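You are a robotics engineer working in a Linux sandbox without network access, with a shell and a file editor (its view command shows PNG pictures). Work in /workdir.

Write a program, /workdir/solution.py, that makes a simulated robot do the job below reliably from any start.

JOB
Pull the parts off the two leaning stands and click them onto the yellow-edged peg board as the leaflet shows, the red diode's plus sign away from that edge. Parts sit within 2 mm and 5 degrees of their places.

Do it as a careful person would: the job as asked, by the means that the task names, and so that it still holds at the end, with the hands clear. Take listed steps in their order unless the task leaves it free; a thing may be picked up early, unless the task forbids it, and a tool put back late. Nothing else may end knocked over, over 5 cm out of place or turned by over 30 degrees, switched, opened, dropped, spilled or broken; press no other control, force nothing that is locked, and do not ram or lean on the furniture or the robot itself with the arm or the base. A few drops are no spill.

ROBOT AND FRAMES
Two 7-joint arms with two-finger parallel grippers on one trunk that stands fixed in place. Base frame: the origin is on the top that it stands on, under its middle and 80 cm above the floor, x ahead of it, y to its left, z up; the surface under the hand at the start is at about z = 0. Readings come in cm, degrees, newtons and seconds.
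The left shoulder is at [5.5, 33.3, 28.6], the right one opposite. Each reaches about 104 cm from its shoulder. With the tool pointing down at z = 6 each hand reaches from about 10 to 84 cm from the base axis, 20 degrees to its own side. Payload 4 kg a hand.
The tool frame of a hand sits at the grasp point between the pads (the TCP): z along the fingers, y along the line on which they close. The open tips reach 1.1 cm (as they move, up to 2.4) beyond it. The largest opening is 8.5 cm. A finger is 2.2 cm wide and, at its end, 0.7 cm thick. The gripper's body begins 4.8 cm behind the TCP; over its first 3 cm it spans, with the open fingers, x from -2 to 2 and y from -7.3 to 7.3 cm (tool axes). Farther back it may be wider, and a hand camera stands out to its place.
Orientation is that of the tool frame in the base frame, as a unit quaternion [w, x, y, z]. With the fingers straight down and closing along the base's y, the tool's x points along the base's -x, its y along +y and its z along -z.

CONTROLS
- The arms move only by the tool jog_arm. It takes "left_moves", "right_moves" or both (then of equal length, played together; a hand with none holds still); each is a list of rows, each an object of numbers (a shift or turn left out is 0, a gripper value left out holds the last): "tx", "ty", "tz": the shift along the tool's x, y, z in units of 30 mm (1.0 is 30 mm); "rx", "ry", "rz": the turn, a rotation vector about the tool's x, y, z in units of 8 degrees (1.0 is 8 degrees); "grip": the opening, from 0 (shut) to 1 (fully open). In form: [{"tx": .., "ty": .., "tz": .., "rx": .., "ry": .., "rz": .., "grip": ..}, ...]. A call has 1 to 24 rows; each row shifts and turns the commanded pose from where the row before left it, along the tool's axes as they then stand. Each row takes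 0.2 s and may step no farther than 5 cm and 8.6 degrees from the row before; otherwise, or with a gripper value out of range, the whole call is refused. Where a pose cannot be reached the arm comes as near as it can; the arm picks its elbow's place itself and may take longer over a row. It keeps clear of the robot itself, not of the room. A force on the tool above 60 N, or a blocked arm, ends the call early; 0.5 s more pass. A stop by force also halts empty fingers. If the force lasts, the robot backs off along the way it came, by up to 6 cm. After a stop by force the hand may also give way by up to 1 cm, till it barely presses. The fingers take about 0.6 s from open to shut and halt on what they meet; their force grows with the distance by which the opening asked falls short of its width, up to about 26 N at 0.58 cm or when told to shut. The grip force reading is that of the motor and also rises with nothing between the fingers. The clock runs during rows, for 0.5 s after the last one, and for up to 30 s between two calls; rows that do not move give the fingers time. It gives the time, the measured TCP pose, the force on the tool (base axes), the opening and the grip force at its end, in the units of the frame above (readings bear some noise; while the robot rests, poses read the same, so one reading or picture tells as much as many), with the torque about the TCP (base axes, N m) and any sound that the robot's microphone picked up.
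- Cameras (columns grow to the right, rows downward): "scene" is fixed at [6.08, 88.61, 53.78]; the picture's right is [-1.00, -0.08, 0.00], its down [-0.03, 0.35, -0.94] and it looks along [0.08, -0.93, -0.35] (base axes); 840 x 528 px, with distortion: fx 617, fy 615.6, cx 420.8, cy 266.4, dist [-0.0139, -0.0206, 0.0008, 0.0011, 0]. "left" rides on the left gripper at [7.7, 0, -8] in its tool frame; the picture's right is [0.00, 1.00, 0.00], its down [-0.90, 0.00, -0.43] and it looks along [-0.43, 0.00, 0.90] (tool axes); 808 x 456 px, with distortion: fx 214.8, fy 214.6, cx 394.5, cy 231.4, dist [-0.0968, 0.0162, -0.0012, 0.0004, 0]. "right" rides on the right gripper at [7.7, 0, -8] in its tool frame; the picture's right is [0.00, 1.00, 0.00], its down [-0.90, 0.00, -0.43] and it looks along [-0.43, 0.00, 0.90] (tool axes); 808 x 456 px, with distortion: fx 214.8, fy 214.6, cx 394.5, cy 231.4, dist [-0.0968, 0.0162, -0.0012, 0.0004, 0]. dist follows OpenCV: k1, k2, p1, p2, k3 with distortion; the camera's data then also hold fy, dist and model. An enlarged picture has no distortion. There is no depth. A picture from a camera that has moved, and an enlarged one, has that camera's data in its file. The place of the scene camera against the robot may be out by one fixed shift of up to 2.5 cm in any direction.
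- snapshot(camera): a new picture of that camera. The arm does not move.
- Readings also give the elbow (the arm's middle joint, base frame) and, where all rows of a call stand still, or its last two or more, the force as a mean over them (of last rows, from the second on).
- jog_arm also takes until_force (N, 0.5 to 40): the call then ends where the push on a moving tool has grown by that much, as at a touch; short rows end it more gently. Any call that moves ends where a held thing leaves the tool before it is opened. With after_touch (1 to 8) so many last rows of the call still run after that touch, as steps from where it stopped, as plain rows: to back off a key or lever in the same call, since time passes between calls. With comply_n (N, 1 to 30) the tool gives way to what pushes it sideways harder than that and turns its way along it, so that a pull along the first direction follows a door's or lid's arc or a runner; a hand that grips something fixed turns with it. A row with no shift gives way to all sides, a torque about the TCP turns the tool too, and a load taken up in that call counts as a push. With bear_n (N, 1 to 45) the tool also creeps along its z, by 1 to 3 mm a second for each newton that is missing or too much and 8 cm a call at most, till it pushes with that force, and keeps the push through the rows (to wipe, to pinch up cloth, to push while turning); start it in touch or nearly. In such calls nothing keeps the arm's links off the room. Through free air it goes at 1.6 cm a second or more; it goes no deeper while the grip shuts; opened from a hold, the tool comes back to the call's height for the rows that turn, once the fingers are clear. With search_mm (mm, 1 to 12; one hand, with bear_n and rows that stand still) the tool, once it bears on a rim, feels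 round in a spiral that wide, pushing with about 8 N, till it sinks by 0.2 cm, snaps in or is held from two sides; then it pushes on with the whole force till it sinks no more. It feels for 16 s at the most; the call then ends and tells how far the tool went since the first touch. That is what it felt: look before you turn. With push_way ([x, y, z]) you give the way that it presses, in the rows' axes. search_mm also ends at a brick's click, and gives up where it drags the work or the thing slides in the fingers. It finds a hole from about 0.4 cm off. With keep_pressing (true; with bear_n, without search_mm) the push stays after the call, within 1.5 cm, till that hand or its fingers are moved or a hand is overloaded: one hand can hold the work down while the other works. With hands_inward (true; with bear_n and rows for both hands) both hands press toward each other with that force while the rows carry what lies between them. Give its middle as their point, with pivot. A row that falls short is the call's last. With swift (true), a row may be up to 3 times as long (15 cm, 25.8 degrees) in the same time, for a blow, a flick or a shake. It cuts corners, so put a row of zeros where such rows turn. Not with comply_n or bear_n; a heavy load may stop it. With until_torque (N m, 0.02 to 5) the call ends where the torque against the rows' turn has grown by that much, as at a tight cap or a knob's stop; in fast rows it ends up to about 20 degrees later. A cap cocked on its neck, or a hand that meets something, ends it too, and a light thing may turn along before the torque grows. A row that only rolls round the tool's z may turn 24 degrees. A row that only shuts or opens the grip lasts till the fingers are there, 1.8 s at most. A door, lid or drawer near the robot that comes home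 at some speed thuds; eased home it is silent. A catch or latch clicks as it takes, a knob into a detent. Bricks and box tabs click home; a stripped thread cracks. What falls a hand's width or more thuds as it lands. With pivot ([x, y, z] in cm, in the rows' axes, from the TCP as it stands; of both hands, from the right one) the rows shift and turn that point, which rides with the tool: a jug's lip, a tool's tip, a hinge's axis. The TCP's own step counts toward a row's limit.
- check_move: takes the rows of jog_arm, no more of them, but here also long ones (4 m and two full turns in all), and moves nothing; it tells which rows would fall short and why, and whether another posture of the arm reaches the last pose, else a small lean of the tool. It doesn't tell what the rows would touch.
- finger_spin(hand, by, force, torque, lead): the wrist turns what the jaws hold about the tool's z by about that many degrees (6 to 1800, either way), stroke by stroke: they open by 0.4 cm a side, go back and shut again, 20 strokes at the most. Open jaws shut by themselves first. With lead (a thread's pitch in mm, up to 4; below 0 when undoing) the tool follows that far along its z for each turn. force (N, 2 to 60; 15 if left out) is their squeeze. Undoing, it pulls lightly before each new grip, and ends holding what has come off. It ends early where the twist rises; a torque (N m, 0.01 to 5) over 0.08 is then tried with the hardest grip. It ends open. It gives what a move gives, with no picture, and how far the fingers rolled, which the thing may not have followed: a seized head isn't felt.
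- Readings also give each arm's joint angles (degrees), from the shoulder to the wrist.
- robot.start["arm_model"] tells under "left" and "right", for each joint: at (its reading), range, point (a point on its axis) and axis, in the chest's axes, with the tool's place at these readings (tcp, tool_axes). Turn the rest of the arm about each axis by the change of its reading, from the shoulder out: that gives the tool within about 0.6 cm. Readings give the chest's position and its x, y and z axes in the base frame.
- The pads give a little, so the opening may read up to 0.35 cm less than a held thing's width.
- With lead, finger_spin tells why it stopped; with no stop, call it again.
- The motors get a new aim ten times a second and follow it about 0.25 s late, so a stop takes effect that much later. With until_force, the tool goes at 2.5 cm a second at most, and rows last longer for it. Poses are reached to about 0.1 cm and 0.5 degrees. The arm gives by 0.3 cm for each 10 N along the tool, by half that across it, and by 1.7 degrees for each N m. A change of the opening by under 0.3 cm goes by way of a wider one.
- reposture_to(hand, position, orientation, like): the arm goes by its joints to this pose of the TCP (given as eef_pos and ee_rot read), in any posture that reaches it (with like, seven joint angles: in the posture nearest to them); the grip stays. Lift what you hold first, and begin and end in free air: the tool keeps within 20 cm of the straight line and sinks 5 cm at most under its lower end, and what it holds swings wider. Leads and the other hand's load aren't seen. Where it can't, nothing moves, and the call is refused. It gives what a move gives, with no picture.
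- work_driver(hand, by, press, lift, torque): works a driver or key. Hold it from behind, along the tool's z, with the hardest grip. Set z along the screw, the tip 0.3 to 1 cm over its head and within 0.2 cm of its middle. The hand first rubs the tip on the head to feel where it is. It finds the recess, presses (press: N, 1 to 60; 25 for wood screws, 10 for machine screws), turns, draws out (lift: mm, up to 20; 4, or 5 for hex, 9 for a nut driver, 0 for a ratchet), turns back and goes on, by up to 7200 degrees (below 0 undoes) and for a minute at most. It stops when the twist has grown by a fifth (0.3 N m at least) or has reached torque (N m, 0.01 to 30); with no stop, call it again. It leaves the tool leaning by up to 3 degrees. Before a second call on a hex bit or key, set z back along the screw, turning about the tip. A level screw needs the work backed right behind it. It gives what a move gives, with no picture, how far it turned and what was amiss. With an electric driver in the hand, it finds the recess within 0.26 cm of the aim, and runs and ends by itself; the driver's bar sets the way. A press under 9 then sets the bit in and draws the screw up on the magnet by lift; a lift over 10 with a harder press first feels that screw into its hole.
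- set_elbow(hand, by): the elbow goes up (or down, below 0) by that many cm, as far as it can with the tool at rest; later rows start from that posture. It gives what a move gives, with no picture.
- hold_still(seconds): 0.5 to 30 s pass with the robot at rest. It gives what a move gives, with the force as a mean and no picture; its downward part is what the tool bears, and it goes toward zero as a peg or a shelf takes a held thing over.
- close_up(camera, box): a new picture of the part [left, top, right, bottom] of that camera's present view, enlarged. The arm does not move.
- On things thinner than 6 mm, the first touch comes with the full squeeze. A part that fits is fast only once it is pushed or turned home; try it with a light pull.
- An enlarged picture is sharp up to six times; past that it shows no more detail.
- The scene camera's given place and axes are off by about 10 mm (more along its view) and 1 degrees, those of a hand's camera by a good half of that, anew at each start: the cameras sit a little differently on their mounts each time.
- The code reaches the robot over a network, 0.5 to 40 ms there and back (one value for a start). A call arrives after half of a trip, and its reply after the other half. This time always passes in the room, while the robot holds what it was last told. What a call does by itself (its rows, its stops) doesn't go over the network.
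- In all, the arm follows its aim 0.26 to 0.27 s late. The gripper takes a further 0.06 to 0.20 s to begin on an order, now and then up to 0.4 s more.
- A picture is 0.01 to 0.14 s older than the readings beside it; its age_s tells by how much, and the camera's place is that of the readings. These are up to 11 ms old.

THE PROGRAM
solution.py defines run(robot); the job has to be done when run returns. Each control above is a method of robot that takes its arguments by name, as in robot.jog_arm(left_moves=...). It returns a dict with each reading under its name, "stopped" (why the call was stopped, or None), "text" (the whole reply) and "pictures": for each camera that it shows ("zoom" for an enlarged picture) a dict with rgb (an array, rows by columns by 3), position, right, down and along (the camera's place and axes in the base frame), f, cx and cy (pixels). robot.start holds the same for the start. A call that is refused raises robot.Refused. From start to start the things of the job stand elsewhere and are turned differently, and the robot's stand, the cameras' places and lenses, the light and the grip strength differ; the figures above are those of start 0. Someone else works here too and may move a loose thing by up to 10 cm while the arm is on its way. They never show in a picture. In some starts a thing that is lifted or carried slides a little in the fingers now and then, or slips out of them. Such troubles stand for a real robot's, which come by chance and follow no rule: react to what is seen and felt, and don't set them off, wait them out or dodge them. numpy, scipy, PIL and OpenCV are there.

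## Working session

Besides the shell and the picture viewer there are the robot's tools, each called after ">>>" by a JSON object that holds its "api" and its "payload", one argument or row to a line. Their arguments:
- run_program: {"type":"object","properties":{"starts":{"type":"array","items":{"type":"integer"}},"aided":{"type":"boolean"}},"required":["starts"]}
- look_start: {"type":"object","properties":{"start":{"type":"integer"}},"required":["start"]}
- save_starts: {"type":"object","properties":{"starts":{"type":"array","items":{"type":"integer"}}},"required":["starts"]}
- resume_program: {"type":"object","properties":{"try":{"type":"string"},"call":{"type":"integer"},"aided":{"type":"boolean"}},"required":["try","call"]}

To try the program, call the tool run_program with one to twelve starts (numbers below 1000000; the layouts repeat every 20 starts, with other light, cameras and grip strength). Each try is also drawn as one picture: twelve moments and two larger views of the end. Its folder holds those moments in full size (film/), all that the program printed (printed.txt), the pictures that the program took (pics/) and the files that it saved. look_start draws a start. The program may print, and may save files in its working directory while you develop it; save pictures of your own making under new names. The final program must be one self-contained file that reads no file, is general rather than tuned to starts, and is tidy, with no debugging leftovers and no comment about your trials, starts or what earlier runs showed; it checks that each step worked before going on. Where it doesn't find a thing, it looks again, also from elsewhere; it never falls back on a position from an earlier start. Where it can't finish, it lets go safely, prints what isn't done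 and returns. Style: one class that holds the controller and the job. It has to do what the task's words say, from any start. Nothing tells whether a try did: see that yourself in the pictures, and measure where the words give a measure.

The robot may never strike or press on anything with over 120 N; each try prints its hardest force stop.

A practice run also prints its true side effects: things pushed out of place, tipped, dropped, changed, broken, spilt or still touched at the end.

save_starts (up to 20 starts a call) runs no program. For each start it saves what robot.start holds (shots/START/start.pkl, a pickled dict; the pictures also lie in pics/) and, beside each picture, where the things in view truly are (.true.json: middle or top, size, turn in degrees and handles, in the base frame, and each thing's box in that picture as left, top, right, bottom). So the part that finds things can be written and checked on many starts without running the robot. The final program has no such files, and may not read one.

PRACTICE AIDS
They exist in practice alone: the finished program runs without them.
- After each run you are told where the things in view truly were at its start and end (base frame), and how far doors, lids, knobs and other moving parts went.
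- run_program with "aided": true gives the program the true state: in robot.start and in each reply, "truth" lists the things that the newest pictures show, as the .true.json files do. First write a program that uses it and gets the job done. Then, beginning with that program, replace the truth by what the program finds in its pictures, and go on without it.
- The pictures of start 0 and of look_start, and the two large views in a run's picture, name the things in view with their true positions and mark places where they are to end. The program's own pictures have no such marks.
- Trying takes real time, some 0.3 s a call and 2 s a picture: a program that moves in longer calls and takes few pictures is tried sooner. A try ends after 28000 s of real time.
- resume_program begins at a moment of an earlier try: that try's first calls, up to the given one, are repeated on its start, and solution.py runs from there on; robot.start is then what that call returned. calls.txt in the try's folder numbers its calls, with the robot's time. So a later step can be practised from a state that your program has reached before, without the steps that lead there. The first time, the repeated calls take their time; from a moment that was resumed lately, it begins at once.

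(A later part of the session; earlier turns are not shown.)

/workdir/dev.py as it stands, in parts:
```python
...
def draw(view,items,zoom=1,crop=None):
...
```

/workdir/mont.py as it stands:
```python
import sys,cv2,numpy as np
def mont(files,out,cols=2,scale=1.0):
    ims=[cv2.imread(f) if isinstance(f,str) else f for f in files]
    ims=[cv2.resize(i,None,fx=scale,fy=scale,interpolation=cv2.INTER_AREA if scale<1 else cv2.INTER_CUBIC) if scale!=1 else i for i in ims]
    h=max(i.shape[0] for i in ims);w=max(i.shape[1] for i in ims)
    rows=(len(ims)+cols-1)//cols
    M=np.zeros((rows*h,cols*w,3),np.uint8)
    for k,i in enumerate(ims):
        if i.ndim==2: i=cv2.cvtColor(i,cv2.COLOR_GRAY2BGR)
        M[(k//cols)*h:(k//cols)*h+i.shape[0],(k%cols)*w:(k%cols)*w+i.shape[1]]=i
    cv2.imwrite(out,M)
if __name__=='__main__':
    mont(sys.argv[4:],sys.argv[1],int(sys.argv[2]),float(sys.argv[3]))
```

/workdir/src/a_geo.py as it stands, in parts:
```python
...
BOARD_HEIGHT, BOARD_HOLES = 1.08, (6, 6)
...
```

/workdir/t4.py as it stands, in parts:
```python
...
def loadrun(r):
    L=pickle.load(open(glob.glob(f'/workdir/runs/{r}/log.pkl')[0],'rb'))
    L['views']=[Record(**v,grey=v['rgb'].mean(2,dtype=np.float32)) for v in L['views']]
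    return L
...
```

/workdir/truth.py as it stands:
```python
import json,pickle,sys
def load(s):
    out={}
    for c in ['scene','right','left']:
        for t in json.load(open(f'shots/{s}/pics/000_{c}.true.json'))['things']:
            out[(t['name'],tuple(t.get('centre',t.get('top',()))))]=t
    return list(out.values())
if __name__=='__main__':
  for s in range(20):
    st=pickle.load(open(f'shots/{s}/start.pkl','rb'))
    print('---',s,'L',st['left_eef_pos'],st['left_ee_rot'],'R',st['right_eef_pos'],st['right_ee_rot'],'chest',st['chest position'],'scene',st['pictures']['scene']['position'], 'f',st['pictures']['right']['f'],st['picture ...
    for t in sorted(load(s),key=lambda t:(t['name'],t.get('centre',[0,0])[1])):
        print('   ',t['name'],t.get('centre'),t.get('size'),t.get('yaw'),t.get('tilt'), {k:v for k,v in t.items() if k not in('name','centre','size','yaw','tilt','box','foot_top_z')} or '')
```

```bash
cd /workdir && cat src/c_class.py
```

```text
class CircuitBuilder:
    """Works with one hand at a time while the other is parked.

    A plate is a record of a pose and its holes; a part is a record of its name, the plate that it
    lies on and its pose (place) on that plate.  The grip of a held part is its pose in the tool.
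    """

    def __init__(self, robot):
        self.robot, self.state = robot, robot.start
        self.hand = HANDS[1]
        self.aims = {hand: self.tool(hand) for hand in HANDS}
        self.openings = dict.fromkeys(HANDS, FULL_OPENING)
        self.shoulders = {hand: np.add(robot.start["chest position"], robot.start["arm_model"][hand]["point"][0] * (1 - UP))
                          for hand in HANDS}
        self.cameras = {hand: np.linalg.inv(self.tool(hand)) @ camera_pose(robot.start["pictures"][hand])
                        for hand in HANDS}
        self.mounts = {hand: np.eye(4) for hand in HANDS}
        self.parked = set()
        self.table = Record(pose=np.eye(4), holes=None)
        self.board = Record(pose=None, holes=BOARD_HOLES)
        self.stands, self.leaflet, self.parts = [], None, []
        self.held = self.grasp = self.grip = None
        self.hands = list(HANDS)
        self.snaps = 0

    # ------------------------------------------------------------ moving

    def tool(self, hand=None):
        hand = hand or self.hand
        pose = shift(*self.state[hand + "_eef_pos"])
        pose[:3, :3] = Rotation.from_quat(np.roll(self.state[hand + "_ee_rot"], -1)).as_matrix()
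        return pose

    def holding(self):
        return -0.9 < self.state[self.hand + "_opening"] - self.grasp.width < 0.4

    def send(self, rows, **options):
        self.state = self.robot.jog_arm(**{self.hand + "_moves": rows}, **options)
        self.snaps += "snap" in self.state["text"]
        if self.held is not None and not self.holding():
            self.aims[self.hand] = self.tool()
            raise RuntimeError(f"the {self.held.name} has slipped out of the fingers")
        return self.state["stopped"]

    def jog(self, poses, trust=0.25, **options):
        """Goes through the poses, and tells if it got there unstopped.

        The rows are steps from the robot's own aim, which cannot be read; the belief about it
        leans toward each reading by the given trust.
        """
        rows = rows_through(self.aims[self.hand], poses)
        for first in range(0, len(rows), 24):
            if self.send(rows[first:first + 24], **options):
                self.aims[self.hand] = self.tool()
                return False
        self.aims[self.hand] = poses[-1] @ nudge(trust * offset(poses[-1], self.tool()))
        return True

    def creep(self, goal, step=0.4, force=10, trust=0.25):
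        """Goes straight and slowly to a pose, and tells if it got there without a touch."""
        return self.jog(line(self.aims[self.hand], goal, step), trust, until_force=force)

    def settle(self, goal):
        """Creeps to a pose and works off what friction leaves of the way."""
        for _ in range(4):
            if not self.creep(goal, trust=0.5) or np.linalg.norm(offset(goal, self.tool())[:3]) < 0.07:
                break

    def set_opening(self, opening):
        if opening != self.openings[self.hand]:
            self.openings[self.hand] = opening
            self.send([{"grip": min(opening / FULL_OPENING, 1)}, {}])

    def solids(self):
        """All that a hand has to keep clear of."""
        found = [block(np.eye(4), (-200, -200, -50), (200, 200, 0)),
                 rod((0, 0, 0), (0, 0, 4), 4), rod((-8, 0, 8.5), (4, 0, 8.5), 2.8), rod((-1, 0, 8), (-14, 0, 80), 2)]
        found += [rod(shoulder * (1, 1, 0), shoulder + 14 * UP, 4.9) for shoulder in self.shoulders.values()]
        if self.board.pose is not None:
            found.append(block(self.board.pose, (-10.3, -11, -2), (10.3, 10.4, SEAT)))
        if len(self.stands) < 2:
            found.append(block(np.eye(4), (-200, -200, 0), (200, 200, 17)))
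        if self.leaflet is None:
            found.append(block(np.eye(4), (52, -200, 0), (200, 200, 25)))
        else:
            found.append(block(self.leaflet, (-40, 0, -20), (40, 30.5, 0.5)))
        for stand in self.stands:
            found.append(block(stand.pose, (-7, -11.5, -8), (7, 11.3, SEAT)))
            ground = shift(*stand.pose[:2, 3], 0) @ turn("z", -90)
            outside = np.sign(offset(ground, self.board.pose)[0]) * -37
            found.append(block(ground, (outside - 27, -60, 0), (outside + 27, 60, 7)))
        for part in self.parts:
            if part is not self.held:
                kind, pose = KINDS[part.name], part.plate.pose @ part.place
                found += [block(pose, (*-kind.half, 0), (*kind.half, THICK)), block(pose, *kind.bump)]
        return found

    def shape(self):
        """The outline of the working hand and what it holds."""
        if self.held is None:
            return hand_shape(self.openings[self.hand])
        return np.r_[hand_shape(self.grasp.width), part_shape(KINDS[self.held.name], self.grip)]

    def room(self, hand, poses, shape, solids):
        """For each pose, the gap around the hand; -inf where it is out of reach."""
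        room, reached = np.full(len(poses), -np.inf), in_reach(self.shoulders[hand], poses)
        room[reached] = gaps(poses[reached], shape, solids)
        return room

    def exits(self, pose, shape, solids):
        """Poses in the open that a straight shift from a pose leads to: the nearest few at each height."""
        least = min(0, gaps(pose[None], shape, solids)[0]) - 0.05
        found = []
        for height in (0, 2, 4, 7, 10, 14, 19, 25):
            ends = nudge(np.c_[ASIDE, np.full(len(ASIDE), height), np.zeros((len(ASIDE), 3))]) @ pose
            ends = ends[self.room(self.hand, ends, shape, solids + [LOW_THINGS]) > TRAVEL_GAP]
            found += islice((end for end in ends[:12]
                             if self.room(self.hand, line(pose, end, 0.7), shape, solids).min() > least), 3)
        return found

    def swing(self, start, goal, roll):
        """The straight way between poses, the way round that does not wind the wrist past its stop."""
        for spin in (0, 1, -1):
            poses = line(start, goal, 3, spin)
            rolls = np.unwrap([roll, *joint_angles(self.shoulders[self.hand], poses)[:, 6]], period=360)
            if abs(rolls[-1]) < 184 and np.abs(rolls[1:]).max() < max(190, abs(rolls[1]) + 5):
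                return poses
        return None

    def routes(self, start, goal):
        """Free ways between poses, the shortest first: a slow leg out, a swing in the open, a slow leg in."""
        shape, solids = self.shape(), self.solids()
        roll = self.state[self.hand + "_joint angles"][6]
        step = offset(start, goal)
        if np.linalg.norm(step[:3]) < 9 and np.linalg.norm(step[3:]) < 0.25:
            least = min(0, *gaps(np.array([start, goal]), shape, solids)) - 0.05
            if self.room(self.hand, line(start, goal, 0.7), shape, solids).min() > least:
                yield [line(start, goal, 0.5)]
        pairs = product(self.exits(start, shape, solids), self.exits(goal, shape, solids))
        for a, b in sorted(pairs, key=lambda pair: np.linalg.norm(np.diff(np.array([start, *pair, goal])[:, :3, 3], axis=0), axis=1) @ (1.5, 1, 1.5)):
            middle = self.swing(a, b, roll)
            if middle is not None and self.room(self.hand, middle, shape, solids + [LOW_THINGS]).min() > TRAVEL_GAP:
                yield [line(start, a, 0.8), middle, line(b, goal, 0.8)]

    def confirmed(self, legs):
        """Whether the robot itself finds all of a route in reach."""
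        poses = np.concatenate([leg[::-1][::len(leg) // 7 + 1][::-1] for leg in legs])
        rows = rows_through(self.aims[self.hand], poses)
        return "fall short" not in self.robot.check_move(**{self.hand + "_moves": rows})["text"]

    def follow(self, goal):
        """Takes the best route to a pose, and tells if there was one."""
        for legs in islice(self.routes(self.aims[self.hand], goal), 0, 16, 3):
            if self.confirmed(legs):
                for index, leg in enumerate(legs):
                    if np.abs(offset(self.aims[self.hand], leg[-1])).max() < 0.01:
                        continue
                    if not (self.jog(leg) if index == 1 else self.jog(leg, until_force=12)):
                        raise RuntimeError(f"the {self.hand} hand was stopped on its way: {self.state['stopped']}")
                    if index == 1:
                        self.state = self.robot.set_elbow(hand=self.hand, by=30)
                return True
        return False

    def hub(self, toward):
        """A high, upright pose on the way from the shoulder to a point, with the wrist unwound."""
        shoulder = self.shoulders[self.hand]
        bearing = np.degrees(np.arctan2(toward[1] - shoulder[1], toward[0] - shoulder[0]))
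        return shift(*shoulder[:2], 32) @ turn("z", bearing) @ shift(32, 0, 0) @ turn("z", 180) @ DOWN

    def reposture(self, goal):
        """Goes by the joints from one high pose to another, and ends with the elbow up."""
        like = joint_angles(self.shoulders[self.hand], goal[None])[0]
        rotation = np.roll(Rotation.from_matrix(goal[:3, :3]).as_quat(), 1)
        self.state = self.robot.reposture_to(hand=self.hand, position=goal[:3, 3].tolist(),
                                             orientation=rotation.tolist(), like=like.tolist())
        self.aims[self.hand] = goal

    def rise(self):
        """Brings the hand to a height where it may move by its joints, and tells if it is there."""
        pose = self.aims[self.hand]
        return pose[2, 3] > 27 or self.follow(self.hub(pose[:, 3]))

    def travel(self, goal):
        """Goes to a pose, if need be by way of a hub, and tells if it got there."""
        if self.follow(goal):
            return True
        if self.rise():
            self.reposture(self.hub(goal[:, 3]))
        return self.follow(goal)

    def approach(self, goal, back):
        """Goes to the open pose next to a goal that lies most nearly so far back along the tool."""
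        shape, solids, ideal = self.shape(), self.solids(), goal @ shift(0, 0, -back)
        room = self.room(self.hand, line(goal, ideal, 0.7), shape, solids)
        ends = [ideal] if room.min() > 0 and room[-1] > TRAVEL_GAP else self.exits(goal, shape, solids)
        if not ends or not self.travel(min(ends, key=lambda end: np.linalg.norm(end - ideal))):
            raise RuntimeError(f"the {self.hand} hand finds no way to {goal[:3, 3].round(1)}")

    def close_in(self, goal):
        if not self.follow(goal):
            raise RuntimeError(f"the {self.hand} hand cannot reach {goal[:3, 3].round(1)}")

    def park(self):
        if self.hand not in self.parked:
            if not self.rise():
                raise RuntimeError(f"the {self.hand} hand finds no way up")
            self.reposture(self.hub(self.shoulders[self.hand] * (2, 1.3, 1)))
            self.parked.add(self.hand)

    def use(self, hand, toward):
        """Parks the other hand and turns this one toward a point."""
        self.hand = HANDS[hand == HANDS[0]]
        self.park()
        self.hand = hand
        if hand in self.parked:
            self.parked.remove(hand)
            self.reposture(self.hub(toward))

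    # ------------------------------------------------------------ looking

    def snapshot(self):
        return make_view(self.robot.snapshot(camera=self.hand)["pictures"][self.hand], self.mounts[self.hand])

    def zoom(self, pose, half):
        """An enlarged view of a patch of a plane."""
        lens = make_view(self.robot.start["pictures"][self.hand], np.eye(4))
        lens.pose = self.tool() @ self.cameras[self.hand] @ self.mounts[self.hand]
        pixels = project(lens, transform(pose, grid((-half[0], half[0]), (-half[1], half[1])).reshape(-1, 3)))
        size = np.array(lens.rgb.shape[1::-1])
        box = np.r_[np.clip(pixels.min(0), 0, size - 60), np.clip(pixels.max(0), 60, size)]
        picture = self.robot.close_up(camera=self.hand, box=box.astype(int).tolist())["pictures"]["zoom"]
        return make_view(picture, self.mounts[self.hand])

    def viewpoints(self, target):
        """Open poses from which the camera faces a plane, and how poor and far each is."""
        lean, bearing, roll, away = np.array(list(product((0, 15, 30, 45), range(0, 360, 45), range(0, 360, 30),
                                                          (30, 38, 48)))).T
        turns = Rotation.from_euler("ZYZ", np.c_[bearing, lean, roll - bearing], degrees=True).as_rotvec()
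        back = -self.cameras[self.hand][:3, 3] - away[:, None] * UP
        poses = target @ nudge(np.c_[0 * back, turns]) @ DOWN @ nudge(np.c_[back, 0 * turns])
        way = offset(self.aims[self.hand], poses)
        costs = ((lean / 22) ** 2 + (away - 30) / 8 + np.linalg.norm(way[:, :3], axis=1) / 40
                 + np.linalg.norm(way[:, 3:], axis=1) / 3 + strain(self.shoulders[self.hand], poses))
        free = self.room(self.hand, poses, self.shape(), self.solids() + [LOW_THINGS]) > TRAVEL_GAP + 1
        return poses[free], costs[free]

    def looks(self, target, count):
        """Goes to one viewpoint of a plane after another, each unlike the ones before."""
        poses, costs = self.viewpoints(target)
        for _ in range(min(count, len(poses))):
            pose = poses[costs.argmin()]
            way = offset(pose, poses)
            costs += 4 * np.exp(-(way[:, 3:] ** 2).sum(1) - (way[:, :3] ** 2).sum(1) / 400)
            if self.travel(pose):
                yield pose

    def find_board(self):
        """Looks for the board by its yellow edge, first from where the hand is."""
        around = self.board.pose if self.board.pose is not None else shift(*AHEAD)
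        for _ in chain([None], self.looks(around, 4)):
            for guess in board_guesses(self.snapshot()):
                view = self.zoom(guess, (12, 12))
                fit = find_plate(view, guess, BOARD_HOLES)
                if fit and has_yellow_edge(view, fit.pose):
                    self.board.pose = fit.pose
                    return True
        return False

    def calibrate(self):
        """Finds how the hand's camera is mounted from views of the board; returns wide views taken meanwhile."""
        poses, costs = self.viewpoints(self.board.pose)
        axes, seen, wide = poses[:, :3, :3], [], []
        for _ in range(min(12, len(poses))):
            sets = np.array([axes] + [np.broadcast_to(turned, axes.shape) for turned, _, _ in seen])
            spread = sets - sets.mean(0)
            gain = np.linalg.slogdet(np.einsum("snij,snik->njk", spread, spread) + 0.05 * np.eye(3))[1]
            best = (gain - 0.3 * costs).argmax()
            costs[best] += 99
            if not self.travel(poses[best]):
                continue
            view = self.zoom(self.board.pose, (12, 12))
            fit = find_plate(view, self.board.pose, BOARD_HOLES)
            if fit and has_yellow_edge(view, fit.pose):
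                seen.append((axes[best], view.stated, fit.marks))
                wide.append(self.snapshot())
                self.mounts[self.hand], self.board.pose, miss = fit_mount(seen, fit.pose)
                if miss > 0.06:  # the board has been moved between the views
                    seen, self.board.pose = [], fit.pose
                if len(seen) == 4:
                    return [Record(**{**vars(view), "pose": view.stated @ self.mounts[self.hand]}) for view in wide]
            elif self.find_board():
                seen = []
        return None

    def find_stand(self, side):
        """Looks for a stand to one side of the board; returns its plate and a view of it."""
        near = shift(self.board.pose[0, 3] - 4, self.board.pose[1, 3] + 22 * side, STAND_HEIGHT)
        for _ in self.looks(near @ turn("z", -90) @ turn("x", STAND_TILT), 4):
            for guess in stand_guesses(self.snapshot(), near[:, 3], self.leaflet):
                if all(np.linalg.norm(offset(guess, stand.pose)[:3]) > 12 for stand in self.stands):
                    stand = Record(pose=guess, holes=STAND_HOLES, views=[])
                    if self.view_stand(stand):
                        return stand
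        raise RuntimeError("a stand is not to be seen")

    def view_stand(self, stand):
        view = self.zoom(stand.pose, (8, 12))
        fit = find_plate(view, stand.pose, STAND_HOLES)
        if fit:
            stand.pose = fit.pose
            stand.views.append((view, fit.pose))
        return fit is not None

    def take_stock(self):
        """Lists the parts that the views of the stands show, and tells if all are there."""
        self.parts = []
        pegs = nudge(np.c_[lattice(9, 15).reshape(-1, 3) / 2 + SEAT * UP, np.zeros((135, 3))])
        for name, kind in KINDS.items():
            wanted, seen = sum(step[0] == name for step in CIRCUIT), []
            for stand, heading in product(self.stands, range(0, 360, 90)):
                for view, pose in stand.views:
                    places = pegs @ turn("z", heading)
                    seen += [(score, stand, np.linalg.inv(pose) @ read_heading(view, kind, pose @ place))
                             for score, place in zip(likeness(view, kind, pose @ places, 0.2), places) if score > 0.9]
            for _, stand, place in sorted(seen, key=lambda entry: -entry[0]):
                if wanted and self.unoccupied(kind, stand.pose @ place):
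                    self.parts.append(Record(name=name, plate=stand, place=place, fast=False, failures=Counter()))
                    wanted -= 1
        return len(self.parts) == len(CIRCUIT)

    def unoccupied(self, kind, pose):
        """Whether a part at a pose would be clear of the listed parts."""
        others = [block(part.plate.pose @ part.place, (*-KINDS[part.name].half, -0.3), (*KINDS[part.name].half, 0.4))
                  for part in self.parts]
        return not others or gaps(pose[None], part_shape(kind, np.eye(4)), others)[0] > 0

    def survey(self):
        """Finds the board, the leaflet, the stands and the parts on them."""
        self.use("left", AHEAD)
        views = self.find_board() and self.calibrate()
        if not views:
            raise RuntimeError("the board is not to be seen")
        self.leaflet = find_leaflet(views, self.board.pose)
        for side in (1, -1):
            self.stands.append(self.find_stand(side))
        looks = [self.looks(stand.pose, 3) for stand in self.stands]
        for index in (1, 0) * 3:
            if self.take_stock():
                break
            if next(looks[index], None) is not None:
                self.view_stand(self.stands[index])
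        self.use("right", self.board.pose[:, 3])
        if not self.calibrate():
            self.hands.remove("right")

    def refit(self, view, plate):
        """Refines a plate's pose from a view, and tells if it still lies where it was."""
        fit = fit_plate(view, plate.pose, plate.holes, 0.6, (0.3, 0.3, 0.15, 0.4, 0.4, 1.5))
        if not fit or fit.count < 5:
            return False
        move = offset(plate.pose, recentre(view, fit.pose, plate.holes))
        if np.linalg.norm(move[:3]) > 0.6 or np.linalg.norm(move[3:]) > 0.04:
            return False
        plate.pose = fit.pose
        return True

    def check_part(self, part):
        """Refines the pose of a part that lies before the hand, and tells if it is there."""
        view = self.zoom(part.plate.pose @ part.place, (7.5, 6))
        if part.plate.holes and not self.refit(view, part.plate):
            return False
        expected = part.plate.pose @ part.place
        leeway = (0.1, 0.1, 0.03, 0.3, 0.3, 1.5) if part.plate.holes else (0.7, 0.7, 0.05, 0.4, 0.4, 8)
        pose, score = spot_part(view, KINDS[part.name], expected, leeway)
        self.note("check", part.name, dv(expected, pose), round(score, 2))
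        if score > 0.45:
            part.place = np.linalg.inv(part.plate.pose) @ pose
        return score > 0.45

    def check_grip(self, view):
        """Measures how the held part sits in the hand."""
        tool = view.stated @ np.linalg.inv(self.cameras[self.hand])
        leeway = (0.1, 0.5, 0.12, 4, 1.5, 3) if self.grasp.lengthwise else (0.5, 0.1, 0.12, 1.5, 3, 2)
        expected = tool @ np.linalg.inv(self.grasp.pose)
        pose, score = spot_part(view, KINDS[self.held.name], expected, leeway)
        self.note("grip", dv(expected, pose), round(score, 2))
        if score > 0.3:
            self.grip = np.linalg.inv(tool) @ pose
        return score > 0.3

    # ------------------------------------------------------------ planning

    def grasp_costs(self, hand, grasp, poses, lift, solids):
        """For a part at each of many poses, what it costs to have it in a grasp there; inf if that cannot be."""
        shape, tools = hand_shape(grasp.opening), poses @ grasp.pose
        free = self.room(hand, tools, shape, solids) > 0
        free[free] = self.room(hand, poses[free] @ shift(0, 0, lift) @ grasp.pose, shape, solids) > 0
        return np.where(free, 6 * strain(self.shoulders[hand], tools), np.inf)

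    def seat_costs(self, step, hand, grasp, solids):
        return self.grasp_costs(hand, grasp, self.board.pose @ seats(step), HOVER, solids) + 30 * (grasp.tilt < -20)

    def sites(self, step, solids):
        """Free poses on the table before and behind the board, and the cost from each to the step's seat."""
        x, y = self.board.pose[:2, 3]
        poses = nudge([(along, y + aside, 0, 0, 0, heading) for along, aside, heading in product(
            np.arange(10, x + 30, 2.5), np.arange(-12, 13, 3), np.radians(range(0, 360, 30)))])
        poses = poses[gaps(poses, part_shape(KINDS[step[0]], np.eye(4)), solids[1:]) > 1.5]
        ways = sorted(((grasp.cost + self.seat_costs(step, hand, grasp, solids).min(), hand, grasp)
                       for hand in self.hands for grasp in GRASPS[step[0]]), key=lambda way: way[0])
        onward = [cost + self.grasp_costs(hand, grasp, poses, 4, solids) for cost, hand, grasp in ways[:6]]
        return poses, np.min(onward, 0) + 0.3 * np.linalg.norm(poses[:, :2, 3] - (x, y), axis=1)

    def plan(self, step):
        """The cheapest way to a step's seat: a part, a hand, a grasp, and a site to regrip at or None."""
        solids, picks, plans = self.solids(), [], []
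        loose = [part for part in self.parts if part.name == step[0] and not part.fast]
        poses = np.array([part.plate.pose @ part.place for part in loose]).reshape(-1, 4, 4)
        for hand, (index, grasp) in product(self.hands, enumerate(GRASPS[step[0]])):
            costs = grasp.cost + 4 * (hand != self.hand) + self.grasp_costs(hand, grasp, poses, PULL, solids)
            onward = self.seat_costs(step, hand, grasp, solids).min() if np.isfinite(costs).any() else np.inf
            for cost, part in zip(costs, loose):
                cost += 25 * part.failures[hand, index] - 100 * (part.plate.holes != STAND_HOLES)
                picks.append((cost, part, hand, grasp))
                plans.append((cost + onward, part, hand, grasp, None))
        picks.sort(key=lambda pick: pick[0])
        if plans and min(plan[0] for plan in plans) > picks[0][0] + REGRIP_COST:
            sites, onward = self.sites(step, solids)
            for cost, part, hand, grasp in picks[:10]:
                costs = cost + REGRIP_COST + onward + self.grasp_costs(hand, grasp, sites, 4, solids)
                if len(costs):
                    plans.append((costs.min(), part, hand, grasp, sites[costs.argmin()]))
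        cost, *best = min(plans, key=lambda plan: plan[0], default=[np.inf])
        if cost == np.inf:
            raise RuntimeError(f"no {step[0]} can be brought to its seat")
        self.note("plan", step, round(cost), best[1], dv(DOWN, best[2].pose), best[0].plate.pose @ best[0].place, best[3] if best[3] is not None else "")
        return best

    # ------------------------------------------------------------ handling

    def pick(self, part, hand, grasp):
        def over(height):
            return part.plate.pose @ part.place @ shift(0, 0, height) @ grasp.pose

        self.use(hand, over(0)[:, 3])
        self.set_opening(grasp.opening)
        self.approach(over(PULL), 4.5)
        if not self.check_part(part):
            raise RuntimeError(f"the {part.name} is not where it was")
        self.close_in(over(PULL))
        self.settle(over(PULL))
        self.creep(over(0), 0.2, 6)
        self.note("at", dv(over(0), self.tool()))
        self.grasp = grasp
        self.set_opening(0)
        self.note("closed", self.state[hand + "_opening"], round(grasp.width, 2), self.state[hand + "_force"])
        if not self.holding():
            self.set_opening(grasp.opening)
            self.creep(over(PULL))
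            raise RuntimeError(f"the fingers missed the {part.name}")
        self.held, self.grip = part, np.linalg.inv(grasp.pose)
        if not self.creep(over(PULL), 0.25, 20):
            raise RuntimeError(f"the {part.name} does not come off")

    def release(self, plate, place):
        """Lets go of the held part and draws back from it."""
        part, self.held = self.held, None
        part.plate, part.place = plate, place
        self.set_opening(self.grasp.opening - 0.1)
        self.creep(shift(0, 0, 1.6) @ self.aims[self.hand], force=15)
        return part

    def put_down(self, site):
        def over(height):
            return site @ shift(0, 0, height) @ np.linalg.inv(self.grip)

        self.approach(over(PULL), 3)
        self.check_grip(self.zoom(self.tool() @ self.grip, (5, 4)))
        self.close_in(over(PULL))
        self.creep(over(-0.3), 0.15, 4)
        self.note("down", dv(site, self.tool() @ self.grip))
        self.release(self.table, site)

    def press_on(self, step):
        """Clicks the held part onto its seat."""
        def over(height):
            return self.board.pose @ seat @ shift(0, 0, height) @ np.linalg.inv(self.grip)

        costs = self.seat_costs(step, self.hand, self.grasp, self.solids())
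        seat = seats(step)[costs.argmin()]
        self.approach(over(HOVER), 4.5)
        if not self.refit(self.zoom(self.board.pose, (12, 12)), self.board):
            raise RuntimeError("the board is not where it was")
        for _ in range(3):
            self.close_in(over(HOVER))
            view = self.zoom(self.board.pose @ seat @ shift(0, 0, 1), np.maximum(KINDS[step[0]].half + 1, 5))
            before = self.board.pose
            self.note("refit", self.refit(view, self.board), dv(before, self.board.pose))
            self.check_grip(view)
            self.settle(over(0.7))
            self.note("settled", dv(self.board.pose @ seat, self.tool() @ self.grip))
            snaps = self.snaps
            self.creep(over(-0.45), 0.12, 9)
            self.note("pressed", dv(self.board.pose @ seat, self.tool() @ self.grip), self.state[self.hand + "_force"], self.snaps - snaps)
            if self.snaps > snaps:
                part = self.release(self.board, seat)
                part.fast = True
                self.approach(self.aims[self.hand], 4)
                self.check_part(part)
                part.place = seat
                return
            self.creep(over(HOVER), force=20)
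        raise RuntimeError(f"the {step[0]} does not click on")

    def do_step(self, step):
        for _ in range(3):
            part, hand, grasp, site = self.plan(step)
            self.pick(part, hand, grasp)
            if site is None:
                return self.press_on(step)
            self.put_down(site)

    def build(self):
        self.survey()
        for step in CIRCUIT:
            self.do_step(step)
        self.park()
```

```bash
cd /workdir && cat src/x_dev.py dev.py t4.py off.py; ls runs
```

```text
import pickle, time, traceback, sys
np.set_printoptions(precision=2, suppress=True, linewidth=200)
def six(T):
    return np.r_[T[:3,3],Rotation.from_matrix(T[:3,:3]).as_euler('ZYX',degrees=True)].round(2)
def dv(a,b):
    v=offset(a,b);return np.r_[v[:3],np.degrees(v[3:])].round(2)
class Spy:
    def __init__(s,robot,log):
        s.r=robot;s.start=robot.start;s.Refused=robot.Refused;s.log=log;s.n=0;s.low=99;s.t=0;s.spent={}
    def __getattr__(s,name):
        def call(**kw):
            s.n+=1
            t=time.time();r=getattr(s.r,name)(**kw);s.spent[name]=round(s.spent.get(name,0)+time.time()-t,1)
            if 't' in r: s.t=r['t']
            extra=[l for l in r['text'].split('\n') if not l.startswith(('left','right','chest','head','t:'))]
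            if name=='check_move':
                if 'fall short' in r['text']: s.log('  CHECK',r['text'][:260].replace('\n',' '))
            elif name not in('snapshot','close_up'):
                s.low=min(s.low,r['left_elbow'][2],r['right_elbow'][2])
                extra=[e[:120] for e in extra if e and 'mean' not in e]
                if extra: s.log('  %s'%name,extra)
            return r
        return call
class Dev(CircuitBuilder):
    def __init__(s,robot):
        s.lines=open('log.txt','w');s.views=[]
        super().__init__(Spy(robot,s.note));s.t0=time.time()
    def note(s,*a):
        print('[%d %.0f %s]'%(s.robot.n,s.robot.t,s.hand[0]),*[six(x) if getattr(x,'shape',0)==(4,4) else x for x in a],file=s.lines,flush=True)
    def keep(s,v):
        f=sys._getframe(2)
        s.views.append(dict({k:x for k,x in vars(v).items() if k!='grey'},tag=f.f_code.co_name,hand=s.hand,n=s.robot.n,board=s.board.pose,stands=[x.pose for x in s.stands],grip=s.grip,held=s.held and s.held.name,
            camera=s.cameras[s.hand],parts=[(p.name,p.plate.pose@p.place) for p in s.parts if p is not s.held],opening=s.openings[s.hand]));return v
    def snapshot(s): return s.keep(super().snapshot())
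    def zoom(s,*a): return s.keep(super().zoom(*a))
    def follow(s,goal):
        ok=super().follow(goal)
        s.note('follow',sys._getframe(1).f_code.co_name,goal,ok and np.round(s.state[s.hand+'_joint angles']).astype(int),ok and dv(goal,s.tool())[:3]);return ok
    def calibrate(s):
        r=super().calibrate();s.note('mount',dv(np.eye(4),s.mounts[s.hand]),s.board.pose);return r
def run(robot):
    d=Dev(robot)
    try: MAIN(d)
    except Exception:
        d.note(traceback.format_exc());print(traceback.format_exc()[-400:])
    d.note('end: real %.0f s, lowest elbow %.0f'%(time.time()-d.t0,d.robot.low),d.robot.spent,'cpu',round(time.process_time()))
    pickle.dump(dict(views=d.views,mounts=d.mounts,board=d.board.pose,stands=[x.pose for x in d.stands],leaflet=d.leaflet),open('log.pkl','wb'))
import pickle,glob,json,sys,os,time
src=''.join(open(f).read() for f in sorted(glob.glob('/workdir/src/[a-w]_*.py')))
exec(compile(src,'core','exec'))
from mont import mont
np.set_printoptions(precision=2,suppress=True,linewidth=200)
def mkview(pic,mount=np.eye(4)): return make_view(pic,mount)
def draw(view,items,zoom=1,crop=None):
    im=cv2.resize(view.rgb[...,::-1],None,fx=zoom,fy=zoom,interpolation=cv2.INTER_CUBIC)
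    allp=[]
    for it in items:
        if it[0] in KINDS: P=transform(it[1],visible_edges(view,KINDS[it[0]],it[1])[0])
        else: P=transform(it[1],lattice(*it[0]).reshape(-1,3))
        px=(project(view,P)+.5)*zoom-.5;allp.append(px)
        for p in px:
            if abs(p).max()<1e4: cv2.circle(im,tuple(np.round(p*8).astype(int)),10 if it[0] in KINDS else 20,it[2] if len(it)>2 else (0,0,255),-1,cv2.LINE_AA,3)
    if crop:
        p=np.concatenate(allp);a=np.maximum(p.min(0)-crop,0).astype(int);b=(p.max(0)+crop).astype(int);im=im[a[1]:b[1],a[0]:b[0]]
    return im
def six(T): 
    return np.r_[T[:3,3],Rotation.from_matrix(T[:3,:3]).as_euler('ZYX',degrees=True)]
def dv(a,b):
    v=offset(a,b);return np.r_[v[:3],np.degrees(v[3:])]
from dev import *
def loadrun(r):
    L=pickle.load(open(glob.glob(f'/workdir/runs/{r}/log.pkl')[0],'rb'))
    L['views']=[Record(**v,grey=v['rgb'].mean(2,dtype=np.float32)) for v in L['views']]
    return L
SRC=[('supply',1,.5,1),('fuse',1,4,1),('short link',1,3,3.5),('sounder',1,0,6),('resistor',1,2,6),('diode',1,4,6),('long link',0,0,2),('long link',0,2,2),('medium link',0,4,1),('short link',0,4,3.5),('medium link',0,0,6),('medium link',0,2,6),('medium link',0,4,6)]
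def src_place(c,r): return shift((c-2)*PITCH,(r-3.5)*PITCH,SEAT)@turn('z',90)
def standviews(pat='021_*'):
    for r in sorted(glob.glob('/workdir/runs/'+pat)):
        L=loadrun(os.path.basename(r))
        for v in [v for v in L['views'] if v.tag=='survey'][:-1]:
            for S in L['stands']:
                c=project(v,S[None,:3,3])[0]
                if np.abs(c-[404,228]).max()<130:
                    f=find_plate(v,S,STAND_HOLES)
                    if f: yield r[-7:],v,f.pose,int(S[1,3]>L['board'][1,3])
from t4 import *
import truth
class Stub:
    def __init__(s,start): s.start=start
class Off(CircuitBuilder):
    def __init__(s,n):
        st=pickle.load(open(f'shots/{n}/start.pkl','rb'));super().__init__(Stub(st));s.out=[];s.state=dict(st)
        t=truth.load(n);g=lambda n:[x for x in t if x['name']==n]
        b=g('yellow-edged peg board')[0];s.board.pose=shift(*b['centre'][:2],1.08)@turn('z',b['yaw'])@shift(0,.35,0)
        ll=sorted(g('long link'),key=lambda x:x['centre'][1])[0];r=g('resistor card')[0]
        s.stands=[Record(pose=shift(*x['centre'][:2],8.6)@turn('z',x['yaw'])@shift(dx,0,0)@turn('z',-90)@turn('x',38),holes=STAND_HOLES) for x,dx in((ll,3.75),(r,-5.05))]
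        lf=g('leaflet');L=shift(*lf[0]['centre'][:2],0)@turn('z',lf[0]['yaw']) if lf else shift(max(b['centre'][0]+26,53),b['centre'][1],0)@turn('z',-90)
        s.leaflet=L@shift(0,-9.65,0)@turn('x',62)
        s.parts=[Record(name=n,plate=s.stands[si],place=src_place(c,r),fast=False,failures=Counter()) for n,si,c,r in SRC]
        s.len=0;s.hubs=0;s.high=0
    def note(s,*a):
        if a[0]=='plan': s.cost=a[2]
    def at(s,T):
        s.aims[s.hand]=T;s.state[s.hand+'_joint angles']=joint_angles(s.shoulders[s.hand],T[None])[0]
    def tool(s,hand=None):
        return s.aims[hand or s.hand] if hasattr(s,'aims') else super().tool(hand)
    def reposture(s,g):
        s.at(g)
        if s.held: s.out.append('HUB!')
    def follow(s,goal):
        for legs in s.routes(s.aims[s.hand],goal):
            if s.held: s.high=max(s.high,max(l[:,2,3].max() for l in legs))
            s.at(goal);return True
        s.out.append('(nf)');return False
    def creep(s,goal,*a,**k): s.at(goal);return True
    def set_opening(s,o): s.openings[s.hand]=o
    def holding(s): return True
    def check_part(s,p): return True
    def check_grip(s,v): return True
    def zoom(s,*a): return None
    def refit(s,*a): s.snaps+=0;return True
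    def settle(s,g): s.at(g)
    def press_on(s,step):
        c=s.creep
        def creep(goal,*a,**k): s.snaps+=1;return c(goal)
        s.creep=creep;super().press_on(step);s.creep=c
    def plan(s,step):
        part,hand,g,site=super().plan(step)
        s.out.append('%s:%s%s%d%s=%d%s'%(step[0][:3],hand[0],'L' if g.lengthwise else '',g.tilt,'o' if g.cost-max(.5*g.tilt,-1.2*g.tilt)>20 else '',s.cost%100 if s.cost<0 else s.cost,'' if site is None else '>T(%d,%d)'%tuple(site[:2,3])))
        return part,hand,g,site
if __name__=='__main__':
  for n in map(int,sys.argv[1:]):
    t=time.time();o=Off(n)
    try:
        for step in CIRCUIT: o.do_step(step)
    except RuntimeError as e: o.out.append('FAIL '+str(e))
    print(n,' '.join(o.out),'high %.0f'%o.high,'%.0fs'%(time.time()-t),flush=True)
002_start12
003_start12
004_start12
005_start12
006_start12
007_start12
008_start13
009_start0
010_start13
011_start13
012_start19
013_start0
014_start12
015_start12
016_start12
017_start12
018_start12
019_start12
020_start12
020_start14
021_start0
021_start1
021_start15
021_start4
021_start7
021_start9
022_start13
022_start6
```

```bash
cd /workdir && grep -v "follow.*\] \[" runs/022_start13/log.txt | cut -c1-220 | tail -75; echo ==========; grep -v "follow.*\] \[" runs/022_start6/log.txt | cut -c1-220 | tail -50
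```

```text
[244 345 r] at [ 0.05 -0.04 -0.11 -0.05 -0.04  0.4 ]
[245 346 r] closed 1.4 1.38 [-0.2, 0.8, -0.3]
[255 360 r] refit False [0. 0. 0. 0. 0. 0.]
[255 360 r] grip [ 0.06  0.01 -0.22  0.2  -0.54  0.34] 0.94
[256 362 r] settled [-0.05  0.01  0.75  0.12  0.15  0.22]
[257 364 r]   jog_arm ['heard: snap', 'stopped in row 10 (right hand): the force on the tool changed by as much as was asked; the commanded pose now lies on th']
[257 364 r] pressed [-0.13  0.12  0.01  0.12  0.27  0.22] [3.6, 0.8, 0.4] 1
[262 369 r] check medium link [-0.   -0.01 -0.01  0.01  0.02  0.28] 0.99
[262 369 r] plan ('medium link', 2, 0, 1, 0) 4 right [ 0.    0.   -2.62  0.    0.    0.  ] [ 42.81 -13.08  13.05  -1.79 -37.86  -0.12] 
[268 383 r] check medium link [ 0.01  0.    0.    0.01 -0.03 -0.06] 0.96
[273 389 r] at [-0.01 -0.02 -0.06  0.    0.14  0.07]
[274 390 r] closed 1.44 1.38 [-0.1, -0.5, 0.5]
[284 402 r] refit True [ 0.02  0.04 -0.   -0.09  0.17  0.11]
[284 402 r] grip [ 0.07  0.03 -0.2   0.33 -1.2  -0.07] 0.91
[287 405 r] settled [0.05 0.03 0.68 0.11 0.06 0.  ]
[288 407 r]   jog_arm ['heard: snap']
[288 407 r] pressed [-0.01  0.08 -0.04  0.1  -0.1   0.  ] [0.1, -1.0, 7.3] 1
[293 412 r] check medium link [ 0.01 -0.01 -0.01  0.01 -0.02  0.22] 0.94
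[293 412 r] plan ('long link', 1, 4, 1, 90) 6 left [ 0.    0.   -2.62  0.    0.    0.  ] [ 33.99 -12.79   6.14  -1.8  -37.81  -0.05] 
[305 437 l] check long link [ 0.    0.    0.02 -0.   -0.16 -0.05] 0.96
[310 443 l] at [ 0.1  -0.07 -0.07  0.22  0.05  0.04]
[311 444 l] closed 1.41 1.38 [-0.9, 2.7, 0.3]
[321 458 l] refit True [-0.02  0.01  0.   -0.23 -0.    0.  ]
[321 458 l] grip [ 0.13 -0.09 -0.16  0.43 -0.37 -0.12] 0.93
[324 461 l] settled [-0.01 -0.03  0.67  0.11 -0.36 -0.18]
[325 463 l]   jog_arm ['heard: snap', 'stopped in row 10 (left hand): the force on the tool changed by as much as was asked; the commanded pose now lies on the']
[325 463 l] pressed [-0.12 -0.1   0.04 -0.11 -0.12  0.04] [3.1, 4.2, 0.3] 1
[330 468 l] check long link [ 0.03  0.    0.04 -0.01 -0.14 -0.02] 0.96
[330 468 l] plan ('diode', 6, 3, 1, -90) 6 right [ 0.   0.  -2.6  0.   0.   0. ] [ 40.09  23.05  13.1   -2.54 -38.04  -0.15] 
[343 509 r] check diode [-0.01  0.01 -0.01 -0.01 -0.07  0.02] 1.0
[350 517 r] at [ 0.04  0.02  0.08 -0.1  -0.2   0.11]
[351 518 r] closed 2.07 2.06 [0.1, 1.5, 0.1]
[361 532 r] refit False [-0.  0.  0.  0.  0. -0.]
[361 532 r] grip [ 0.02  0.02 -0.04 -0.11 -0.48 -0.13] 1.0
[364 534 r] settled [ 0.03  0.05  0.72 -0.09  0.02 -0.17]
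[365 537 r]   jog_arm ['heard: snap', 'stopped in row 9 (right hand): the force on the tool changed by as much as was asked; the commanded pose now lies on the']
[365 537 r] pressed [-0.13  0.11  0.03 -0.1  -0.21  0.29] [1.4, -0.1, -1.8] 1
[370 542 r] check diode [ 0.03  0.    0.   -0.01 -0.2   0.39] 1.0
[370 542 r] plan ('medium link', 4, 5, 1, 90) 5 left [ 0.    0.   -2.62  0.    0.    0.  ] [ 31.61 -18.5    4.42  -2.08 -37.81   0.18] 
[382 568 l] check medium link [ 0.02  0.01  0.01  0.01 -0.16 -0.07] 0.99
[389 577 l] at [-0.08 -0.07 -0.08  0.19  0.04  0.15]
[390 579 l] closed 1.42 1.38 [-0.7, 0.4, 0.3]
[401 596 l] refit True [-0.01 -0.01 -0.07  0.29  0.07 -0.18]
[401 596 l] grip [-0.11 -0.09 -0.08  0.51 -0.11  0.04] 0.91
[405 600 l] settled [-0.01  0.04  0.76 -0.01 -0.    0.13]
[406 602 l]   jog_arm ['stopped in row 7 (left hand): the force on the tool changed by as much as was asked; the commanded pose now lies on the ']
[406 602 l] pressed [-0.05 -0.03  0.41 -0.01 -0.    0.13] [-0.7, -0.3, 0.8] 0
[410 604 l] refit True [0.03 0.01 0.01 0.28 0.1  0.  ]
[410 604 l] grip [-0.08 -0.1  -0.11  0.28 -0.65 -0.02] 0.92
[412 606 l] settled [-0.01  0.03  0.66  0.01  0.21 -0.05]
[413 608 l]   jog_arm ['stopped in row 9 (left hand): the force on the tool changed by as much as was asked; the commanded pose now lies on the ']
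[413 608 l] pressed [ 0.04 -0.01  0.36  0.   -0.02 -0.05] [-0.4, 1.3, 0.6] 0
[416 610 l] refit True [-0.01 -0.03 -0.01  0.18  0.08  0.05]
[416 610 l] grip [-0.08 -0.09 -0.1   0.27 -1.37 -0.07] 0.91
[420 614 l] settled [ 0.06 -0.04  0.69  0.12  0.1  -0.15]
[421 616 l]   jog_arm ['stopped in row 9 (left hand): the force on the tool changed by as much as was asked; the commanded pose now lies on the ']
[421 616 l] pressed [ 0.02 -0.03  0.38 -0.12 -0.11  0.2 ] [0.0, 0.4, 0.5] 0
[422 617 l] Traceback (most recent call last):
  File "solution.py", line 1109, in run
    try: MAIN(d)
         ~~~~^^^
  File "solution.py", line 1114, in MAIN
    def MAIN(d): d.build()
                 ~~~~~~~^^
  File "solution.py", line 1063, in build
    self.do_step(step)
    ~~~~~~~~~~~~^^^^^^
  File "solution.py", line 1057, in do_step
    return self.press_on(step)
           ~~~~~~~~~~~~~^^^^^^
  File "solution.py", line 1050, in press_on
    raise RuntimeError(f"the {step[0]} does not click on")
RuntimeError: the medium link does not click on

[422 617 l] end: real 1141 s, lowest elbow 43 {'reposture_to': 72.2, 'snapshot': 29.8, 'check_move': 64.4, 'jog_arm': 743.1, 'set_elbow': 55.6, 'close_up': 93.4} cpu 84
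==========
[186 264 r]   jog_arm ['heard: snap', 'stopped in row 10 (right hand): the force on the tool changed by as much as was asked; the commanded pose now lies on th']
[186 264 r] pressed [-0.17  0.04  0.04  0.12  0.46 -0.04] [0.6, 0.1, 0.8] 1
[191 269 r] check resistor [ 0.    0.    0.01 -0.01  0.26  0.02] 1.0
[191 269 r] plan ('long link', 3, 6, 0, 0) 5 left [ 0.    0.   -2.62  0.    0.    0.  ] [ 29.42 -14.83   6.11   1.91 -38.2    0.25] 
[203 295 l] check long link [ 0.    0.    0.02 -0.02 -0.21 -0.02] 0.96
[207 300 l] at [ 0.08 -0.03 -0.06  0.01 -0.16 -0.05]
[208 302 l] closed 1.43 1.38 [-0.6, 0.4, 0.1]
[218 316 l] refit True [-0.01 -0.01  0.01  0.1  -0.01  0.02]
[218 316 l] grip [ 0.08  0.01 -0.14 -0.   -0.67 -0.53] 0.94
[220 318 l] settled [ 0.05  0.02  0.69 -0.01  0.18  0.01]
[221 321 l]   jog_arm ['heard: snap', 'stopped in row 10 (left hand): the force on the tool changed by as much as was asked; the commanded pose now lies on the']
[221 321 l] pressed [-0.06  0.14 -0.09 -0.1  -0.06  0.01] [-0.1, 0.5, 0.6] 1
[226 325 l] check long link [-0.    0.   -0.   -0.01 -0.06 -0.01] 0.96
[226 325 l] plan ('medium link', 6, 5, 0, 90) 33 left [  0.    -0.03  -2.13  18.82  18.82 -88.56] [ 38.42 -20.21  13.     1.92 -37.81   0.34] 
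[233 338 l] check medium link [ 0.   -0.01  0.01  0.18 -0.01 -0.18] 1.0
[239 345 l] at [-0.03  0.01  0.    0.17 -0.16 -0.21]
[240 346 l] closed 6.98 6.96 [0.4, 0.8, -0.4]
[250 363 l] refit False [ 0.  0.  0. -0. -0. -0.]
[250 363 l] grip [ 0.   -0.03 -0.09  8.47 -0.47  0.48] 0.87
[254 366 l] settled [ 0.01 -0.02  0.61  0.03 -0.04  0.15]
[255 369 l]   jog_arm ['stopped in row 10 (left hand): the force on the tool changed by as much as was asked; the commanded pose now lies on the']
[255 369 l] pressed [-0.08 -0.05  0.06 -0.02  0.04 -0.46] [0.2, -0.3, 2.8] 0
[259 371 l] refit False [ 0.  0.  0. -0. -0. -0.]
[259 371 l] grip [ 0.   -0.04 -0.09  7.85 -0.58  0.43] 0.96
[261 373 l] settled [ 0.    0.01  0.72  0.1  -0.04 -0.02]
[262 376 l]   jog_arm ['stopped in row 8 (left hand): the force on the tool changed by as much as was asked; the commanded pose now lies on the ']
[262 376 l] pressed [-0.05 -0.05  0.24 -0.08 -0.01  0.06] [-1.1, 0.4, 0.8] 0
[266 378 l] refit False [ 0.  0.  0. -0. -0. -0.]
[266 378 l] grip [ 0.   -0.04 -0.08  8.1  -0.38  0.47] 0.94
[269 381 l] settled [-0.02  0.06  0.7   0.09  0.12  0.11]
[270 384 l]   jog_arm ['stopped in row 10 (left hand): the force on the tool changed by as much as was asked; the commanded pose now lies on the']
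[270 384 l] pressed [-0.06 -0.07  0.07 -0.02 -0.22 -0.21] [-1.2, -1.1, 1.4] 0
[271 385 l] Traceback (most recent call last):
  File "solution.py", line 1109, in run
    try: MAIN(d)
         ~~~~^^^
  File "solution.py", line 1114, in MAIN
    def MAIN(d): d.build()
                 ~~~~~~~^^
  File "solution.py", line 1063, in build
    self.do_step(step)
    ~~~~~~~~~~~~^^^^^^
  File "solution.py", line 1057, in do_step
    return self.press_on(step)
           ~~~~~~~~~~~~~^^^^^^
  File "solution.py", line 1050, in press_on
    raise RuntimeError(f"the {step[0]} does not click on")
RuntimeError: the medium link does not click on

[271 385 l] end: real 730 s, lowest elbow 43 {'reposture_to': 36.3, 'snapshot': 26.0, 'close_up': 67.8, 'check_move': 48.1, 'jog_arm': 451.4, 'set_elbow': 40.1} cpu 60
```

```bash
cd /workdir && cat > t6.py <<'EOF'
from t4 import *
def show(run,ns,out,zoom=1):
    L=loadrun(run);ims=[]
    for v in L['views']:
        if v.n in ns:
            items=[(BOARD_HOLES,v.board,(255,0,0))]+[(n,p) for n,p in v.parts if np.linalg.norm(p[:2,3]-v.board[:2,3])<13 and p[2,3]<4]
            if v.held: items.append((v.held,v.stated@np.linalg.inv(v.camera)@v.grip,(255,0,255)))
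            ims.append(draw(v,items,zoom));print(v.n,v.tag,v.held)
    return ims
if __name__=='__main__':
    L=loadrun('022_start13')
    print([(v.n,v.tag) for v in L['views']][-12:])
    ims=show('022_start13',[v.n for v in L['views']][-4:],0)
    cv2.imwrite('v/a.png',np.vstack([np.hstack(ims[:2]),np.hstack(ims[2:4])]))
EOF
python t6.py; cat mont.py; ls runs/022_start13 runs/022_start13/film; cat runs/022_start13/printed.txt | tail -30
```

```text
[(318, 'press_on'), (321, 'press_on'), (330, 'check_part'), (343, 'check_part'), (358, 'press_on'), (361, 'press_on'), (370, 'check_part'), (382, 'check_part'), (398, 'press_on'), (401, 'press_on'), (410, 'press_on'), (416, 'press_on')]
398 press_on medium link
401 press_on medium link
410 press_on medium link
416 press_on medium link
import sys,cv2,numpy as np
def mont(files,out,cols=2,scale=1.0):
    ims=[cv2.imread(f) if isinstance(f,str) else f for f in files]
    ims=[cv2.resize(i,None,fx=scale,fy=scale,interpolation=cv2.INTER_AREA if scale<1 else cv2.INTER_CUBIC) if scale!=1 else i for i in ims]
    h=max(i.shape[0] for i in ims);w=max(i.shape[1] for i in ims)
    rows=(len(ims)+cols-1)//cols
    M=np.zeros((rows*h,cols*w,3),np.uint8)
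    for k,i in enumerate(ims):
        if i.ndim==2: i=cv2.cvtColor(i,cv2.COLOR_GRAY2BGR)
        M[(k//cols)*h:(k//cols)*h+i.shape[0],(k%cols)*w:(k%cols)*w+i.shape[1]]=i
    cv2.imwrite(out,M)
if __name__=='__main__':
    mont(sys.argv[4:],sys.argv[1],int(sys.argv[2]),float(sys.argv[3]))
runs/022_start13:
calls.txt
film
film.png
log.pkl
log.txt
pics
printed.txt
solution.py

runs/022_start13/film:
00_0s.png
01_26s.png
02_53s.png
03_91s.png
04_123s.png
05_152s.png
06_194s.png
07_242s.png
08_300s.png
09_397s.png
10_497s.png
11_617s.png
    def MAIN(d): d.build()
                 ~~~~~~~^^
  File "solution.py", line 1063, in build
    self.do_step(step)
    ~~~~~~~~~~~~^^^^^^
  File "solution.py", line 1057, in do_step
    return self.press_on(step)
           ~~~~~~~~~~~~~^^^^^^
  File "solution.py", line 1050, in press_on
    raise RuntimeError(f"the {step[0]} does not click on")
RuntimeError: the medium link does not click on
```

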